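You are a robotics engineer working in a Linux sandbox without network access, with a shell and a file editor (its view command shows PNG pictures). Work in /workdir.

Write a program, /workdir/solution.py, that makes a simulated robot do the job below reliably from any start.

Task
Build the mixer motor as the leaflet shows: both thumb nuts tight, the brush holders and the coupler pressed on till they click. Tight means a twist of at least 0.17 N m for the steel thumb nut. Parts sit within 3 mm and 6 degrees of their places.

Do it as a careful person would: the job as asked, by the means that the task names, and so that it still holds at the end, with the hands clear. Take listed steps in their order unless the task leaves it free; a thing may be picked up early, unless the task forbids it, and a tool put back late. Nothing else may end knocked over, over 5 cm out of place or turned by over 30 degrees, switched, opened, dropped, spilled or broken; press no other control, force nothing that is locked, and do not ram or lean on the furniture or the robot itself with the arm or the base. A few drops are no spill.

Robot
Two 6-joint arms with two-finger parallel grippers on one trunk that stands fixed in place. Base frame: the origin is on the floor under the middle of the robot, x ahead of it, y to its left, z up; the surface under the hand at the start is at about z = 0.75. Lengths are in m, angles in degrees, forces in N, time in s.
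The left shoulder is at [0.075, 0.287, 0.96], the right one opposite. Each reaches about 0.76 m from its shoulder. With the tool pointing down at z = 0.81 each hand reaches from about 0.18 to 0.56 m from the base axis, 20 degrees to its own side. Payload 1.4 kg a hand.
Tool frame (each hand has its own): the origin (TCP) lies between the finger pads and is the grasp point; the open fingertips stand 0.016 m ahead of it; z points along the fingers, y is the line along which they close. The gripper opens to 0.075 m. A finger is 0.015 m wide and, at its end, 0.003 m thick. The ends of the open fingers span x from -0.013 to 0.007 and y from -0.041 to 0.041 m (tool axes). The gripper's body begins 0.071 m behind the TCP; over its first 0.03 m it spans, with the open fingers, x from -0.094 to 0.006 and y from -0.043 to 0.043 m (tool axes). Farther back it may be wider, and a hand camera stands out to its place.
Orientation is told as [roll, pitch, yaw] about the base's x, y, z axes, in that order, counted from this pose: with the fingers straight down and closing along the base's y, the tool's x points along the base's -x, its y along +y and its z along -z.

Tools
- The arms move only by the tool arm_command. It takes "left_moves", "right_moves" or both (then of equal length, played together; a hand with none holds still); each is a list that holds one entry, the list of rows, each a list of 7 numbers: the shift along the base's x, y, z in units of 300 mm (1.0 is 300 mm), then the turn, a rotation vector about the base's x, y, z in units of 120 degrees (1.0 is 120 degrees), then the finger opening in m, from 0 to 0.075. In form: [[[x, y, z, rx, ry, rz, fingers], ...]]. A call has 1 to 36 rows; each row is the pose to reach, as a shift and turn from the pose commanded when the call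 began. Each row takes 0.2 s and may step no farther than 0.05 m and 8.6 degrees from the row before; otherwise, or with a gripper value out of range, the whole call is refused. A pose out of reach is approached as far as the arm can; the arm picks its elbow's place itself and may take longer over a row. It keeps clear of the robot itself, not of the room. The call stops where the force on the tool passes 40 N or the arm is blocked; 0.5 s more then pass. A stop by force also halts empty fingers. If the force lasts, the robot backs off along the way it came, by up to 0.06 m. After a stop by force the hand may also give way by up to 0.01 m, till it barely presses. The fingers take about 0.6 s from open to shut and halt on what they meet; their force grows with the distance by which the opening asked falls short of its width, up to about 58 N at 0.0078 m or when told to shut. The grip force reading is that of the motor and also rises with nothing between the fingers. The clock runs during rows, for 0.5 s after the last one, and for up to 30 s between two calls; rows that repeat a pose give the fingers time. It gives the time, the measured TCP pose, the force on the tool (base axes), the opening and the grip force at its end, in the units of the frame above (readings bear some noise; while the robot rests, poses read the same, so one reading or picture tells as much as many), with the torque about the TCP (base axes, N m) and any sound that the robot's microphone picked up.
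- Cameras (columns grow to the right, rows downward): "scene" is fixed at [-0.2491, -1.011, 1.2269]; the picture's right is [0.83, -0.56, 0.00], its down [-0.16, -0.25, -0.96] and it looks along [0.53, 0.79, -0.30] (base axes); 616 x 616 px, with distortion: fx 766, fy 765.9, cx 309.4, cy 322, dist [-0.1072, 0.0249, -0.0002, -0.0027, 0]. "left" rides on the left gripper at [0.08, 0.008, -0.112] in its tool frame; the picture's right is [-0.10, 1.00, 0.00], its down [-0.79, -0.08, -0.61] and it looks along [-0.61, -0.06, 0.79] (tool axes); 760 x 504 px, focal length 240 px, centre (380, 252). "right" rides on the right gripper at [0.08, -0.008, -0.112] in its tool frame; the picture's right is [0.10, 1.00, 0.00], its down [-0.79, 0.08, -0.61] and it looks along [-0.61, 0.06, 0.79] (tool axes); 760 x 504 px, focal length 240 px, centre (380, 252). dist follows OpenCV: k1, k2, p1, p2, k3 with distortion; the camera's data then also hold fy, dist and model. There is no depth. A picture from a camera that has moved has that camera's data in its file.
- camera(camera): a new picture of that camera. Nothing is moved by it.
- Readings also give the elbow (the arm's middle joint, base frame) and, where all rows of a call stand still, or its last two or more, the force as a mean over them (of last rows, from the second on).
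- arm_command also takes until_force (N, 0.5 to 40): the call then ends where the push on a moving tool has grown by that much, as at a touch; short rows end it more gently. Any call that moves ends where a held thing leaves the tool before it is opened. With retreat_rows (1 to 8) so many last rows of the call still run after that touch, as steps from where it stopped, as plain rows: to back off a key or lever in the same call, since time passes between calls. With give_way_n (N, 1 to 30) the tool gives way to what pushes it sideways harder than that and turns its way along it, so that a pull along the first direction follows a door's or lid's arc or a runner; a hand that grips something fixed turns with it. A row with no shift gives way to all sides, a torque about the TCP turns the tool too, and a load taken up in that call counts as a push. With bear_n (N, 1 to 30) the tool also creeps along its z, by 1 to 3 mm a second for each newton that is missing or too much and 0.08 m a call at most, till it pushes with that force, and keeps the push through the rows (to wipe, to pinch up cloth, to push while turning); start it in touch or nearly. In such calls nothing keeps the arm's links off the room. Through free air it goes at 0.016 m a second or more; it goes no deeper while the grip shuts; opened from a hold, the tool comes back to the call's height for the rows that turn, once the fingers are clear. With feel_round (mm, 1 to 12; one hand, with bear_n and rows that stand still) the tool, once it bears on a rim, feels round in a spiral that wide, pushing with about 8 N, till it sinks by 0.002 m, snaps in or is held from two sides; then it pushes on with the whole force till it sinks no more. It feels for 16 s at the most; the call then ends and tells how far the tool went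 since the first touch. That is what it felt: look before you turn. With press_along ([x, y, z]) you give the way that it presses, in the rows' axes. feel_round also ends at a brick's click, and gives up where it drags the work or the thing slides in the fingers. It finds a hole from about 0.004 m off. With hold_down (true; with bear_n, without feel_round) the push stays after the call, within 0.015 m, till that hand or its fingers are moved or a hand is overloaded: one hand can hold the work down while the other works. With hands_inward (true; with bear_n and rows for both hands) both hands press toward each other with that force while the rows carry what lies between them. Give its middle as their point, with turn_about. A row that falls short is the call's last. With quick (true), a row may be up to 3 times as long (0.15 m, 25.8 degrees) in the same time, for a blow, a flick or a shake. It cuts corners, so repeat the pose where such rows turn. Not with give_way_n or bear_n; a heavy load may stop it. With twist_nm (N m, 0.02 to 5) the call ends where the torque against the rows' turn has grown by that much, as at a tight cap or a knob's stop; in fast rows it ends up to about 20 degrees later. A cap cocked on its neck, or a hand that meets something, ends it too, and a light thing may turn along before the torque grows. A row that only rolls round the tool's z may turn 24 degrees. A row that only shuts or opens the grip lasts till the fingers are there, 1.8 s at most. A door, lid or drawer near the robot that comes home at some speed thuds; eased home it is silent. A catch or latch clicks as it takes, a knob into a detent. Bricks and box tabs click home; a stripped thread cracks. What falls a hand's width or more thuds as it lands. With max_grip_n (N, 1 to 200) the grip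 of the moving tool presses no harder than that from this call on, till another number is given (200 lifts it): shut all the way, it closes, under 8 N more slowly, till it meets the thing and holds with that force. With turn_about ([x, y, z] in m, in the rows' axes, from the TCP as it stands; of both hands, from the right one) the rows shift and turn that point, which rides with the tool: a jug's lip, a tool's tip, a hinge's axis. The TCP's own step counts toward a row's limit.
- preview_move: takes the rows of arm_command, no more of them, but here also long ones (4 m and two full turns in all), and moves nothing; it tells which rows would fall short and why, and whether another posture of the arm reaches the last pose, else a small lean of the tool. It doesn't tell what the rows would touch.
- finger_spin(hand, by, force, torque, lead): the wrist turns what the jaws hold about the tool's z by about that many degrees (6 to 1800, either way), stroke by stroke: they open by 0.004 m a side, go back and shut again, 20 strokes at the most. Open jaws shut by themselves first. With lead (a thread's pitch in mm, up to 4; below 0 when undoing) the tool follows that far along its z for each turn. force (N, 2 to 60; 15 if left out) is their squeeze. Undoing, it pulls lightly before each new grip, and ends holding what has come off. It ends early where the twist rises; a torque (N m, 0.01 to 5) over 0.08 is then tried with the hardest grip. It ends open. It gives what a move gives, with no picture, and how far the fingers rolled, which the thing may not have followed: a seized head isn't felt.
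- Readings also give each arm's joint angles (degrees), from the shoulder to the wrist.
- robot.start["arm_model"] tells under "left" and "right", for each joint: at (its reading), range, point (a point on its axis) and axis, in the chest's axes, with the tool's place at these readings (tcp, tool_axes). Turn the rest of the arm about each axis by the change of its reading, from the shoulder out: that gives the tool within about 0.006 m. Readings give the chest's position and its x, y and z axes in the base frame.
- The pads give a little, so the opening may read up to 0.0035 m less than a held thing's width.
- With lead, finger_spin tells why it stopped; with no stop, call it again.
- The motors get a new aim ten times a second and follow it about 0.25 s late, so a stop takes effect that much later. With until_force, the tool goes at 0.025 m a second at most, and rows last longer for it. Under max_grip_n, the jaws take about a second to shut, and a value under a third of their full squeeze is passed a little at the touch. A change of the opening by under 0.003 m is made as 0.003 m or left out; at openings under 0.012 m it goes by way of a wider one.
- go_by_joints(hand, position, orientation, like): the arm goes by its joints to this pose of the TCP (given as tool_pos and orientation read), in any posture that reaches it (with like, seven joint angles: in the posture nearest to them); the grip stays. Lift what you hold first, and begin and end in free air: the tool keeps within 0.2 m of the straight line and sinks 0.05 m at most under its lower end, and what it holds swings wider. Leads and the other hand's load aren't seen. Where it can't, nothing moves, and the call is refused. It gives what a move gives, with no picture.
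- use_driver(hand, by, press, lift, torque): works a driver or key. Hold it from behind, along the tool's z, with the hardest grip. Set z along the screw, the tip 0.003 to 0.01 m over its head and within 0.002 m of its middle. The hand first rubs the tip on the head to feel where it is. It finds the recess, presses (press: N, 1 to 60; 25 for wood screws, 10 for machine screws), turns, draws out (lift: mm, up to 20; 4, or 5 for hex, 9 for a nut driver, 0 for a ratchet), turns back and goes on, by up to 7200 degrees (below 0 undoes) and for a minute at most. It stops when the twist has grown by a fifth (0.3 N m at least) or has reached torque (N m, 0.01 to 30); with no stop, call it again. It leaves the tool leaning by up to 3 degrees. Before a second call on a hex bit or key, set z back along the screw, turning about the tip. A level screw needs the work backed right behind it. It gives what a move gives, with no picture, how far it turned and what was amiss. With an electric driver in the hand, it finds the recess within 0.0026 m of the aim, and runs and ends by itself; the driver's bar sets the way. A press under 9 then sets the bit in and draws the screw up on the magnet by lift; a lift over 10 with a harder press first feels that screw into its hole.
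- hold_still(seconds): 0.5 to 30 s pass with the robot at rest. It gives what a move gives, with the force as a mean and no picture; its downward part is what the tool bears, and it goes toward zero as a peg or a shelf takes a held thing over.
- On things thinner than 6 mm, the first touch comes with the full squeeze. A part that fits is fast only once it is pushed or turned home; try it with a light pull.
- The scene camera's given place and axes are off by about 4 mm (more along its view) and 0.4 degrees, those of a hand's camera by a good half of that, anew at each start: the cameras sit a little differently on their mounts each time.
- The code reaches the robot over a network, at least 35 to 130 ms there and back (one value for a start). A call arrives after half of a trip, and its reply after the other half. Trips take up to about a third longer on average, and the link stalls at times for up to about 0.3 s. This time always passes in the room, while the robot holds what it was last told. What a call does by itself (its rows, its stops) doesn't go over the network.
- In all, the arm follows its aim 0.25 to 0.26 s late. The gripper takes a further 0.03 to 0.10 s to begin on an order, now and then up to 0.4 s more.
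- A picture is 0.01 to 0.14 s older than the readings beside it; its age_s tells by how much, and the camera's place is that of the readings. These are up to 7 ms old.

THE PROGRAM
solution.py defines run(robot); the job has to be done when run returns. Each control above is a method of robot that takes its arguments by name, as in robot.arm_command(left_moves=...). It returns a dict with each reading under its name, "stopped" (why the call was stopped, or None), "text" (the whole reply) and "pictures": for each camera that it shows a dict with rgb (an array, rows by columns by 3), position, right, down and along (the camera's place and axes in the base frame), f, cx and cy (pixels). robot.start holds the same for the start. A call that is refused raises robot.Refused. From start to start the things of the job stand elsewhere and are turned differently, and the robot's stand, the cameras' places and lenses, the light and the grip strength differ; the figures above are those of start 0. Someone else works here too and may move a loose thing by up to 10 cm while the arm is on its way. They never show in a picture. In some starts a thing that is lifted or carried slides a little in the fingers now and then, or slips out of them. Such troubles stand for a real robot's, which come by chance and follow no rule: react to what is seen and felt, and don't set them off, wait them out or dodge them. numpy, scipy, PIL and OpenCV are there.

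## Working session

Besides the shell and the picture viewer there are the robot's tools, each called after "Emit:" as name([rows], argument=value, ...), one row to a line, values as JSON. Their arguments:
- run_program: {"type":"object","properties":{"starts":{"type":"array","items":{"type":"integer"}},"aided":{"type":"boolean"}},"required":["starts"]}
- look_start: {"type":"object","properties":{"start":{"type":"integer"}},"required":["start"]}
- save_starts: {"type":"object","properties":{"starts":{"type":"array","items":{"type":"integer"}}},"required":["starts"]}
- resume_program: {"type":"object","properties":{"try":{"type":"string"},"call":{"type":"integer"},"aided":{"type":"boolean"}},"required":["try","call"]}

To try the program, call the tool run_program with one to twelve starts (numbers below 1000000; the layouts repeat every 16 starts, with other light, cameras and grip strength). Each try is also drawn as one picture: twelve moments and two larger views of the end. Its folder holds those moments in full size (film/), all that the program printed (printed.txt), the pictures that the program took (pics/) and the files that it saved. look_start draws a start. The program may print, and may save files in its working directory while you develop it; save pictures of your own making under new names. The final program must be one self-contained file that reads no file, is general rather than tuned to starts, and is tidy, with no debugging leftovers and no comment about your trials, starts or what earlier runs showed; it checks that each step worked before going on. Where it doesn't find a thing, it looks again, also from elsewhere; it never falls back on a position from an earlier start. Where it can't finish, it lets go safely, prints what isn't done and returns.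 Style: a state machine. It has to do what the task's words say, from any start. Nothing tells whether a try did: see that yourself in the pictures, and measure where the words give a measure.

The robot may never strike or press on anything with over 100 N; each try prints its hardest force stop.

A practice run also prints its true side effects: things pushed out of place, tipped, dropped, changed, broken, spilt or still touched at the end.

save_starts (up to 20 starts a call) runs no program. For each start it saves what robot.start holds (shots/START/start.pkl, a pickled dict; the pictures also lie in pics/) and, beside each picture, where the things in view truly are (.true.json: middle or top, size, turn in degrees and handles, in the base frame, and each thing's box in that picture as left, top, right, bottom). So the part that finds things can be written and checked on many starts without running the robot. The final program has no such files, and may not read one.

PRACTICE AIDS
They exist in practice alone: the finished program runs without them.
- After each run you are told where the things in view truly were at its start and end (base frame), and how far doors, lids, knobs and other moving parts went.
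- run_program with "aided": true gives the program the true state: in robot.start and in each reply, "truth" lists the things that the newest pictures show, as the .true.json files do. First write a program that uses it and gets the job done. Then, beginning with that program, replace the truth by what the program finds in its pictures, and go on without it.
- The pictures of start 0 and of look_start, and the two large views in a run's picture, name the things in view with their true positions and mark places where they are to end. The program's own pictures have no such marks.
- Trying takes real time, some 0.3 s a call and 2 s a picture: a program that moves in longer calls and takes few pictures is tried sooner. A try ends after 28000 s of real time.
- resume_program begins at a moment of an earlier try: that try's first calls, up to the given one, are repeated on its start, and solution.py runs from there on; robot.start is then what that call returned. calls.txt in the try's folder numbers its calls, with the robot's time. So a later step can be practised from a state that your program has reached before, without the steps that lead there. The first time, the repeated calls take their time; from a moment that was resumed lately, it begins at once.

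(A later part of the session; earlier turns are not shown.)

```bash
cd /workdir; cat src/l_job.py; cat dev/harness.py dev/cfg.py dev/off.py dev/build.py
```

```text
# ---------------------------------------------------------------- the leaflet's steps

@dataclass(eq=False)
class Step:
    kind: Kind
    seat: tuple             # where the part's origin belongs, in mm in the frame's axes
    gates: tuple            # its heights where it has to find a hole or a pin
    release: float = 0      # how far over the seat it may be let go

    def pose(self, height=None):
        x, y, z = self.seat
        return pose(position=np.array([x, y, z if height is None else height]) * MM)


SHAFT_TOP = 142
STAGES = [
    [Step(BEARING, (0, 0, 19), (24,), release=2)],
    [Step(HOLDER, (0, side * SOCKET_Y, 21), (30,)) for side in (1, -1)],
    [Step(BRASS, (side * STUD_X, 0, 14), (STUD_TOP,)) for side in (1, -1)],
    [Step(STATOR, (0, 0, 45.7), (STUD_TOP - 6.3,))],
    [Step(ARMATURE, (0, 0, 19), (80, 44, 29))],
    [Step(BLUE, (side * STUD_X, 0, 72), (STUD_TOP,)) for side in (1, -1)],
    [Step(BRIDGE, (0, 0, 92), (SHAFT_TOP, STUD_TOP))],
    [Step(NUT, (side * STUD_X, 0, 99), (STUD_TOP,), release=4) for side in (1, -1)],
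    [Step(BEARING, (0, 0, 99), (SHAFT_TOP, 105), release=2)],
    [Step(FAN, (0, 0, 109), (SHAFT_TOP,))],
    [Step(COUPLER, (0, 0, 127), (SHAFT_TOP,))],
]

# x, y (to the hand's own side), yaw, pitch and lean of the tool for the first look round
SURVEY = [(0.30, 0.34, 0, 0, 0), (0.45, 0.36, 0, 25, 0), (0.42, 0.44, -75, 5, 0), (0.36, 0.26, 0, 5, 25),
          (0.43, 0.26, -85, 0, 0), (0.45, 0.20, 0, 25, 0), (0.41, 0.08, -95, 5, 10), (0.43, 0.03, -10, 25, 0),
          (0.30, 0.08, -20, 0, 0), (0.38, 0.13, 55, 5, -10), (0.43, 0.30, 75, 0, -10), (0.36, 0.30, 10, 10, -25)]
AS_SEEN = np.array([20, 20, 1.5, 0.25, 0.25, 20])      # as ON_BENCH, with the camera's error
IN_HAND = np.array([0.6, 0.4, 0.6, 0.3, 1.0, 0.3])      # how far a held part may have shifted, in the tool's axes


def survey_pose(hand, x, y, yaw, pitch, lean, height=0.93):
    side = SIDES[hand]
    return pose(tool_axes(side * yaw, pitch, side * lean), [x, side * y, height])


def parking(hand):
    return survey_pose(hand, 0.24, 0.45, 30, 0, 0, 1.0)


def hover_rise(thing):
    """How far over its grasp the hand stops to look at a thing on the bench."""
    return min(thing.skin[:, 2].max() - BENCH, 0.038) + 0.016


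class State(Enum):
    SURVEY = auto()
    PLAN = auto()
    FIND = auto()
    PICK = auto()
    SET_DOWN = auto()
    FIT = auto()
    PRESS = auto()
    TIGHTEN = auto()
    CHECK = auto()
    RECOVER = auto()
    FINISH = auto()
    END = auto()


class Job:
    """The state machine: each state is a method that returns the next state."""

    def __init__(self, robot):
        self.robot = robot
        self.calibrations = {name: Calibration(name) for name in SIDES}
        self.hands = {name: Hand(robot, name, self.calibrations) for name in SIDES}
        self.hand = None        # the one that is not parked
        self.world = self.move = self.step = self.spin = None
        self.stages = [list(stage) for stage in STAGES]
        self.state = State.SURVEY

    def advance(self):
        self.state = getattr(self, self.state.name.lower())()

    # ------------------------------------------------------------ getting about

    def travel(self, goal):
        hand = self.hand
        bulk = Bulk(max(hand.width, hand.opening), hand.load)
        tools = route(hand.name, hand.tool, goal, self.world.cloud(), bulk)
        hand.follow(list(hand.calibration.joints_for(tools)))

    def use(self, name):
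        if self.hand is not None and self.hand.name != name:
            self.travel(parking(self.hand.name))
        self.hand = self.hands[name]
        return self.hand

    # ------------------------------------------------------------ states

    def survey(self):
        views = []
        for hand in self.hands.values():
            if hand.read[2, 3] < 0.95:
                hand.glide(shifted(hand.tool, (0.96 - hand.read[2, 3]) * UP), 0.03)
        for name, hand in self.hands.items():
            hand.opening = 0.03
            hand.follow([joints_for(name, parking(name))])
        for name, hand in self.hands.items():
            for place in SURVEY:
                hand.follow([joints_for(name, survey_pose(name, *place))], 0.045)
                views.append(hand.look())
            hand.follow([joints_for(name, parking(name))])
        spots, equations = calibrate_by_spots(views, self.calibrations)
        things = search([kind for kind in KINDS for _ in range(kind.count)], views, [])
        calibrate_by_things(views, self.calibrations, things, equations)
        self.world = World(things, spots)
        return State.PLAN

    def stops_for(self, thing):
        """Places on the bench where the thing may be put down to be gripped anew."""
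        kind, cloud = thing.kind, self.world.cloud(thing)
        spots = self.world.free_spots(thing)
        stops = []
        for tip, lift in {kind.rests[0] if not thing.turns else (0, 0), next(r for r in kind.rests if r[0] == thing.rest[0])}:
            rests = [(tip, lift)] if tip or not thing.rest[0] else [(tip + 5, lift + 0.6), (tip - 5, lift + 0.6)]
            yaws = np.arange(0, kind.period or 360, 30) if kind.period or tip else [0]
            yaws = np.arange(0, 360, 30) if tip or len(rests) > 1 else yaws
            for rest, yaw, spot in product(rests[:1], yaws, spots):
                stop = Thing(kind, kind.resting(rest, yaw, spot), (tip, lift))
                stops.append(Placement(stop, hover_rise(stop), PICK_GAP, 5 * MM, cloud))
        return stops

    def plan(self):
        self.stages = [stage for stage in self.stages if stage]
        if not self.stages:
            return State.FINISH
        world, moves = self.world, []
        for thing in (thing for thing in world.things if thing.kind is self.stages[0][0].kind):
            cloud = world.cloud(thing)
            goals = {Placement(Thing(step.kind, world.motor.pose @ step.pose(step.seat[2] + step.release)),
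                               (step.gates[0] + 14 - step.seat[2] - step.release) * MM, RELEASE_GAP, 0.5 * MM, cloud): step
                     for step in self.stages[0]}
            move = plan_move(Placement(thing, hover_rise(thing), PICK_GAP, 3 * MM, cloud), list(goals), lambda: self.stops_for(thing))
            if move:
                moves.append((move, goals.get(move.target)))
        if not moves:
            return State.FINISH
        self.move, self.step = min(moves, key=lambda pair: pair[0].cost)
        return State.PICK

    def pick(self):
        move, hand, thing = self.move, self.use(self.move.hand), self.move.source.thing
        tool = move.source.tool_for(move.choice, hand.tool)
        on_thing, others = inverse(thing.pose) @ tool, self.world.everything(thing)
        hand.opening = min(move.grasp.width + 2 * PICK_GAP, WIDEST)
        self.travel(shifted(tool, move.source.rise * UP))
        if rate(thing, [hand.look()], others, 8) < FOUND:
            return State.FIND
        tool = thing.pose @ on_thing
        hand.arrive(shifted(tool, (move.source.rise - 0.008) * UP), 2 * MM, 2)
        hand.glide(shifted(tool, 0.004 * UP), 0.01)
        hand.arrive(tool)
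        hand.set_fingers(max(move.grasp.width - 9 * MM, 0))
        view = hand.look()
        relocate(thing, [view], others, 3)
        self.world.things.remove(thing)
        hand.load = Thing(thing.kind, inverse(view.tool) @ thing.pose @ on_thing @ inverse(move.grasp.tool))
        hand.glide(shifted(tool, move.source.rise * UP))
        return State.FIT if self.step else State.SET_DOWN

    def target_pose(self):
        move = self.move
        return move.target.tool_for(move.choice, self.hand.tool) @ inverse(move.grasp.tool)

    def see_load(self, view):
        hand = self.hand
        held = Thing(hand.load.kind, view.tool @ hand.load.pose)
        seen = sightings(held, [view], self.world.everything())
        match = refine(held, seen, IN_HAND, axes=view.tool[:3, :3]) if seen else 0
        hand.load.pose = inverse(view.tool) @ held.pose
        return match

    def see_motor(self, view, others=()):
        motor, others = self.world.motor, list(others) + self.world.things
        relocate(motor, [view], others, 4)
        return refine(motor, sightings(motor, [view], others), AS_SEEN, (2, 1.5, 1.5), motor.settled)

    def set_down(self):
        hand, target, place = self.hand, self.move.target, self.target_pose()
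        self.travel(shifted(place @ inverse(hand.load.pose), target.rise * UP))
        self.see_load(hand.look())
        tool = place @ inverse(hand.load.pose)
        for height in (target.rise - 0.012, 0.012, 0.004, 0.0, -0.0015):
            hand.glide(shifted(tool, height * UP))
        hand.set_fingers(self.move.grasp.width + 2 * PICK_GAP)
        hand.load = None
        hand.glide(shifted(tool, target.rise * UP))
        thing = Thing(target.thing.kind, target.thing.settled, target.thing.rest)
        if rate(thing, [hand.look()], self.world.everything(), 8) < FOUND:
            return State.FIND
        self.world.things.append(thing)
        return State.PLAN

    def tool_at(self, height):
        """The tool's pose with the held part at this height over its seat's place."""
        return self.world.motor.pose @ self.step.pose(height) @ self.spin @ inverse(self.hand.load.pose)

    def height(self):
        return (inverse(self.world.motor.pose) @ self.hand.held.pose)[2, 3] / MM

    def see_work(self):
        view = self.hand.look()
        self.see_load(view)
        self.see_motor(view, [self.hand.held])

    def fit(self):
        hand, step = self.hand, self.step
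        self.spin = pose((inverse(self.world.motor.pose) @ self.target_pose())[:3, :3])
        self.travel(self.tool_at(step.gates[0] + 16))
        bottom = step.seat[2] + step.release
        for gate in step.gates:
            for radius in (1.5, 2.5, 3.5, 3.5, 4.5):
                if gate == step.gates[0]:
                    hand.arrive(self.tool_at(gate + 7), 1.5 * MM, 2)
                else:
                    hand.work_to(self.tool_at(gate + 5), pace=5 * MM)
                self.see_work()
                hand.work_to(self.tool_at(max(gate - 8, bottom - 4)), radius * MM, linger=5)
                if step.kind is HOLDER or step.kind is NUT or self.height() < max(gate - 4, bottom + 1):
                    break
            else:
                raise Setback("it does not go in")
        if step.kind in (HOLDER, COUPLER):
            return State.PRESS
        if step.kind is NUT:
            return State.TIGHTEN
        if self.height() > bottom + 1:
            hand.work_to(self.tool_at(bottom - 2), pace=5 * MM, linger=1)
        self.see_work()
        return State.CHECK

    def press(self):
        hand, step = self.hand, self.step
        clicks = hand.clicks
        hand.work_to(self.tool_at(step.seat[2] - 6), 2 * MM, 2 * MM, 2)
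        for depth in range(12, 70, 8):
            hand.work_to(self.tool_at(step.seat[2] - depth), pace=3 * MM)
            if hand.clicks > clicks or hand.force[2] > 30:
                break
        hand.work_to(self.tool_at(self.height() + 1), pace=6 * MM)
        self.see_work()
        return State.CHECK if hand.clicks > clicks else State.FIT

    def check(self):
        hand, step = self.hand, self.step
        hand.set_fingers(self.move.grasp.width + 2 * RELEASE_GAP)
        hand.load = None
        hand.glide(shifted(hand.tool, min(self.move.target.rise, 0.06) * UP))
        view = hand.look()
        self.world.fitted.append(Thing(step.kind, step.pose()))
        self.world.rebuild()
        self.stages[0].remove(step)
        return State.PLAN

    def finish(self):
        return State.END


def run(robot):
    job = Job(robot)
    while job.state is not State.END:
        job.advance()
# dev harness: logs, checkpoints, truth comparison. solution.py stub: from harness import run
import sys,os,time,re,glob,traceback,io; sys.path.insert(0,'/workdir/dev')
os.environ['OMP_NUM_THREADS']='1';os.environ['OPENBLAS_NUM_THREADS']='1'
import lib,build,pickle; build.load(globals())
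np.set_printoptions(suppress=True,precision=2,linewidth=200);cv2.setNumThreads(1)
NAMES={'motor frame':FRAME,'ball bearing':BEARING,'long brass pillar':BRASS,'short blue pillar':BLUE,'stator':STATOR,'armature':ARMATURE,'bearing bridge':BRIDGE,'cooling fan':FAN,'brush holder':HOLDER,'steel thumb nut':NUT,'black coupler':COUPLER,'peg board':BOARD}
STD=('left_','right_','chest','t:')
class Proxy:
    def __init__(s,robot): s.r=robot;s.start=robot.start;s.Refused=robot.Refused;s.n=0;s.truth={};s.t=0;s.job=None;s.last=None;s.log=[]
    def __getattr__(s,name):
        def call(**k):
            r=getattr(s.r,name)(**k);s.n+=1;s.last=r;s.t=r.get('t',s.t)
            if r.get('truth'): s.truth=r['truth']
            extra=[l for l in r['text'].split('\n') if l.strip() and not l.startswith(STD)]
            if name!='camera' and (r.get('stopped') or name!='arm_command' or any('joints allow' not in l for l in extra)): print('   #%d'%s.n,name,{a:b for a,b in k.items() if 'moves' not in a},r.get('stopped'),[l[:400] for l in extra if 'joints allow' not in l])
            return r
        return call
def ident(o):
    if isinstance(o,Proxy): return 'robot'
    if isinstance(o,Kind) and o in KINDS: return 'K%d'%KINDS.index(o)
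    if isinstance(o,Step):
        for i,st in enumerate(STAGES):
            if o in st: return 'S%d,%d'%(i,st.index(o))
class P(pickle.Pickler):
    def persistent_id(s,o): return ident(o)
def load_job(f,robot):
    class U(pickle.Unpickler):
        def persistent_load(s,i): return robot if i=='robot' else KINDS[int(i[1:])] if i[0]=='K' else STAGES[int(i[1:].split(',')[0])][int(i.split(',')[1])]
        def find_class(s,m,n): return globals()[n] if m in('harness','__main__','off') else super().find_class(m,n)
    return U(open(f,'rb')).load()
def truth_in_frame(R,kinds=None):
    f=[t for t in R.truth if t['name']=='motor frame']
    if not f: return 'no frame in view'
    f=f[0];F=pose(about('z',f['yaw']),[*f['centre'][:2],.75]);out=[]
    for t in R.truth:
        p=carry(inverse(F),np.array(t['centre']))*1e3
        if t is not f and abs(p[0])<62 and abs(p[1])<45 and (kinds is None or NAMES.get(t['name']) in kinds): out.append('%s (%.1f %.1f z0 %.1f) t%s y%d'%(t['name'].split()[-1],p[0],p[1],p[2]-t['size'][2]*500,t['tilt'],wrap(t['yaw']-f['yaw'])))
    return 'frame %s %s t%s: '%(f['centre'][:2],f['yaw'],f['tilt'])+'; '.join(out)
def wrapm(cls,name,after):
    f=getattr(cls,name)
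    def g(self,*a,**k):
        b=after(self,None,a,k,None,True);r=f(self,*a,**k);after(self,r,a,k,b,False);return r
    setattr(cls,name,g)
def install(R):
    def send(h,r,a,k,b,pre):
        if pre: return (h.command.copy(),h.read.copy())
        R.log.append(dict(n=R.n,t=R.t,hand=h.name,c0=b[0],r0=b[1],rows=np.array(a[0][-3:]),c=h.command,r=h.read,F=h.force,w=h.width,load=h.load.kind.name if h.load else None,state=R.job.state.name))
    wrapm(Hand,'send',send)
    def feel(h,r,a,k,b,pre):
        if not pre: print('   #%d work'%R.n,a[1:],'at',(inverse(R.job.world.motor.pose)@h.held.pose)[:3,3]*1e3 if h.load else h.tool[2,3]*1e3-750,'miss',gap(h.tool,a[0])/STEP,'F',h.force)
    wrapm(Hand,'work_to',feel)
    def arr(h,r,a,k,b,pre):
        if not pre: print('   #%d arrive miss'%R.n,gap(h.tool,a[0])/STEP)
    wrapm(Hand,'arrive',arr)
    def fing(h,r,a,k,b,pre):
        if not pre: print('   #%d fingers %.1f -> %.1f'%(R.n,a[0]*1e3,h.width*1e3),R.last[h.name+'_finger_force'])
    wrapm(Hand,'set_fingers',fing)
    def look(h,v,a,k,b,pre):
        if pre: return
        v.n=R.n;R.view=v;os.makedirs('v',exist_ok=True)
        pickle.dump(dict(png=cv2.imencode('.png',v.rgb)[1],f=v.focal,hand=v.hand,joints=v.joints,opening=v.opening,cal=h.calibration.values,truth=R.truth,state=R.job.state.name),open('v/%04d.pkl'%R.n,'wb'))
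    wrapm(Hand,'look',look)
    def load(j,r,a,k,b,pre):
        if pre: return j.hand.load.pose.copy()
        H=j.hand.held;tr=[t for t in R.truth if NAMES.get(t['name']) is H.kind];e=min([(np.array(t['centre'])-H.middle)*1e3 for t in tr],key=length) if tr else None
        print('   #%d load match %.2f'%(R.n,r),'shift',gap(b,j.hand.load.pose)/STEP,'truth-est',e)
    wrapm(Job,'see_load',load)
    def mot(j,r,a,k,b,pre):
        if pre: return j.world.motor.pose.copy()
        tr=[t for t in R.truth if t['name']=='motor frame'];print('   #%d motor match %.2f'%(R.n,r),'shift',gap(b,j.world.motor.pose)/STEP,'part at',j.hand.load and (inverse(j.world.motor.pose)@j.hand.held.pose)[:3,3]*1e3,j.hand.load and truth_in_frame(R,[j.hand.load.kind]).split(':')[-1])
    wrapm(Job,'see_motor',mot)
def show(job,R,tag='',kinds=None,look=True):
    h=job.hand;F=h.force;txt=[l[:300] for l in h.text.split('\n') if l.strip() and not l.startswith(STD) and 'joints allow' not in l]
    if look: h.look()
    p=carry(inverse(job.world.motor.pose),h.held.pose[:3,3] if h.load else h.tool[:3,3])*1e3
    print('#%d %s'%(R.n,tag),'est',p,'cmd-read',gap(h.read,h.command)/STEP,'F',F,'w %.1f'%(h.width*1e3),truth_in_frame(R,kinds))
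def run(robot):
    out=sys.stdout;sys.stdout=open('out.txt','w',buffering=1);R=Proxy(robot);cfg={}
    exec(open('/workdir/dev/cfg.py').read(),globals(),cfg);globals().update(cfg)
    start=int(os.getcwd().split('start')[-1].split('_')[0].split('/')[0]);job=None
    if robot.start.get('t',0)>0 or 't' not in robot.start:
        f=cfg['RESUME'];f=f[start] if isinstance(f,dict) else f;f=glob.glob('/workdir/runs/%s_start%d/ck/%04d_*'%(f[0],start,f[1]));f=max(f,key=os.path.getmtime);job=load_job(f,R);R.n=int(os.path.basename(f).split('_')[0]);print('resumed',f)
        if job.world: job.world.rebuild()
    else: job=Job(R)
    R.job=job;install(R);os.makedirs('ck',exist_ok=True);t0=time.time()
    try:
        while job.state is not State.END:
            st=job.state;m=job.move
            if m is not None:
                for p in (m.source,m.target): p.cloud=None
            with open('ck/%04d_%s.pkl'%(R.n,st.name),'wb') as f: P(f).dump(job)
            print('== #%d %s t=%.0f real=%.0f cpu=%.0f'%(R.n,st.name,R.t,time.time()-t0,time.process_time()),'%s %s pitch %d turn %d cost %.1f -> %s'%(m.source.thing.kind.name,m.hand,m.grasp.pitch,m.grasp.pinch.turn,m.cost,job.step.seat if job.step else (m.target.thing.middle,m.target.thing.rest)) if st is State.PICK else '')
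            if cfg.get('hook') and cfg['hook'](job,R): break
            job.advance()
            if st.name in('CHECK','TIGHTEN') and R.truth: print('   TRUTH',truth_in_frame(R))
    except Exception: traceback.print_exc(file=sys.stdout);print(traceback.format_exc()[-600:],file=out)
    pickle.dump(R.log,open('moves.pkl','wb'));print('end',job.state,'left',sum(map(len,job.stages)),'t',R.t,'calls',R.n,'real',round(time.time()-t0),file=out)
def hook(job,R): return job.state.name in('TIGHTEN','FIND')
import sys,os,time; sys.path.insert(0,'/workdir/dev')
os.environ['OMP_NUM_THREADS']='1';os.environ['OPENBLAS_NUM_THREADS']='1'
import lib,build,pickle; build.load(globals())
np.set_printoptions(suppress=True,precision=2,linewidth=200);cv2.setNumThreads(1)
NAMES={'motor frame':FRAME,'ball bearing':BEARING,'long brass pillar':BRASS,'short blue pillar':BLUE,'stator':STATOR,'armature':ARMATURE,'bearing bridge':BRIDGE,'cooling fan':FAN,'brush holder':HOLDER,'steel thumb nut':NUT,'black coupler':COUPLER,'peg board':BOARD}
def true_thing(t):
    k=NAMES[t['name']];R=about('z',t['yaw'])
    if k is HOLDER and t['tilt']>45: R=R@about('y',-90)
    T=pose(R,np.array(t['centre'])-R@k.middle);rest=(0,8 if T[2,3]>.755 else 0)
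    if k is HOLDER and t['tilt']>45: T=T@pose(about('z',180));rest=k.rests[0]
    return Thing(k,T,rest)
def mkview(l,cal):
    h=l['cam'];T=pose(lib.rpy2R(l['read'][h+'_orientation']),l['read'][h+'_tool_pos']);v=View(l['pic'],cal[h],joints_for(h,T),l['read'][h+'_width']);v.tag=l['tag'];v.truth=l['truth'];return v
def survey(s,cached=True):
    dn=f'/workdir/runs/008_start{s}' if isinstance(s,int) else s;L=lib.load_log(dn);cal={h:Calibration(h) for h in SIDES}
    V=[mkview(l,cal) for l in L if l['tag']=='survey'];f=dn+'/cal.pkl'
    if cached and os.path.exists(f):
        vals,cams,spots=pickle.load(open(f,'rb'));cal={h:Calibration(h,vals[h]) for h in SIDES}
        for v,c in zip(V,cams): v.camera=c;v.mount=cal[v.hand].mount
    else:
        spots,eq=calibrate_by_spots(V,cal);F=search([k for k in KINDS for i in range(k.count)],V,[]);calibrate_by_things(V,cal,F,eq);print('found',len(F));pickle.dump(({h:c.values for h,c in cal.items()},[v.camera for v in V],spots),open(f,'wb'))
    tr={(t['name'],tuple(t['centre'])):t for l in L for t in l['truth'] or [] if t['name'] in NAMES}
    return L,V,cal,spots,[true_thing(t) for t in tr.values()]
def draw(v,things,c,half=.04,n=300,others=()):
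    p=dict(rgb=v.rgb,f=v.focal,cx=v.centre[0]+.5,cy=v.centre[1]+.5);c=np.asarray(c);im=lib.look_at(p,c,half,n,v.camera)
    z=unit(c-v.eye);ex=unit(np.cross(z,UP));ey=np.cross(z,ex)
    for t in things:
        X=carry(t.pose,t.kind.shape.outline(carry(inverse(t.pose),v.eye))[0]);X=X[~v.behind(X,[o for o in list(things)+list(others) if o is not t])];d=X-v.eye;d=d/(d@z)[:,None]*length(c-v.eye)
        for u in np.c_[d@ex,d@ey]/half*n/2+n/2: cv2.circle(im,tuple((u*16).astype(int)),12,(0,255,0),-1,16,4)
    return im
STARTS=(1,4,7,12,13,14,15)
import glob
def ld(run,n,start=None):
    d=glob.glob('/workdir/runs/%s_start%s'%(run,'*' if start is None else start))[0];p=pickle.load(open(d+'/v/%04d.pkl'%n,'rb'))
    v=View(dict(rgb=cv2.imdecode(p['png'],1),f=p['f'],cx=380,cy=252),Calibration(p['hand'],p['cal']),p['joints'],p['opening']);v.truth=p['truth'];v.n=n;return v
def ldjob(run,n,start=None):
    d=glob.glob('/workdir/runs/%s_start%s'%(run,'*' if start is None else start))[0]
    f=max((f for f in glob.glob(d+'/ck/*') if int(os.path.basename(f)[:4])<=n),key=os.path.getmtime)
    class U(pickle.Unpickler):
        def persistent_load(s,i): return None if i=='robot' else KINDS[int(i[1:])] if i[0]=='K' else STAGES[int(i[1:].split(',')[0])][int(i.split(',')[1])]
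        def find_class(s,m,n): return globals()[n] if m in('harness','__main__','off') else super().find_class(m,n)
    j=U(open(f,'rb')).load()
    if j.world: j.world.rebuild()
    return j
def save(f,ims,cols=3):
    ims=list(ims);ims+=[np.zeros_like(ims[0])]*(-len(ims)%cols)
    cv2.imwrite(f,np.vstack([np.hstack(ims[i:i+cols]) for i in range(0,len(ims),cols)]))
def topview(W,extra=(),S=1000):
    im=np.full((int(.75*S),int(1.3*S),3),255,np.uint8);px=lambda p:(int((.65-p[1])*S),int((.85-p[0])*S))
    for x in np.arange(.1,.85,.1): cv2.line(im,px((x,-.65)),px((x,.65)),(225,225,225));cv2.putText(im,'%.1f'%x,px((x,.64)),0,.4,0)
    for y in np.arange(-.6,.65,.1): cv2.line(im,px((.1,y)),px((.85,y)),(225,225,225));cv2.putText(im,'%.1f'%y,px((.11,y)),0,.4,0)
    C=W.cloud()
    for p in C[np.argsort(C[:,2])]: cv2.circle(im,px(p),1,tuple(int(c) for c in cv2.applyColorMap(np.uint8([[np.clip((p[2]-.75)/.15*255,0,255)]]),cv2.COLORMAP_JET)[0,0]),-1)
    for t in W.things: cv2.putText(im,t.kind.name[:5],px(t.middle+[.015,-.012,0]),0,.4,0)
    for P in extra:
        for p in P: cv2.circle(im,px(p),2,(255,0,255),-1)
    return im
import glob,sys
def source(): return ''.join(open(f).read() for f in sorted(glob.glob('/workdir/src/*.py')))
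def load(ns):
    for f in sorted(glob.glob('/workdir/src/*.py')): exec(compile(open(f).read(),f,'exec'),ns)
if __name__=='__main__': open('/workdir/solution.py','w').write(source())
```

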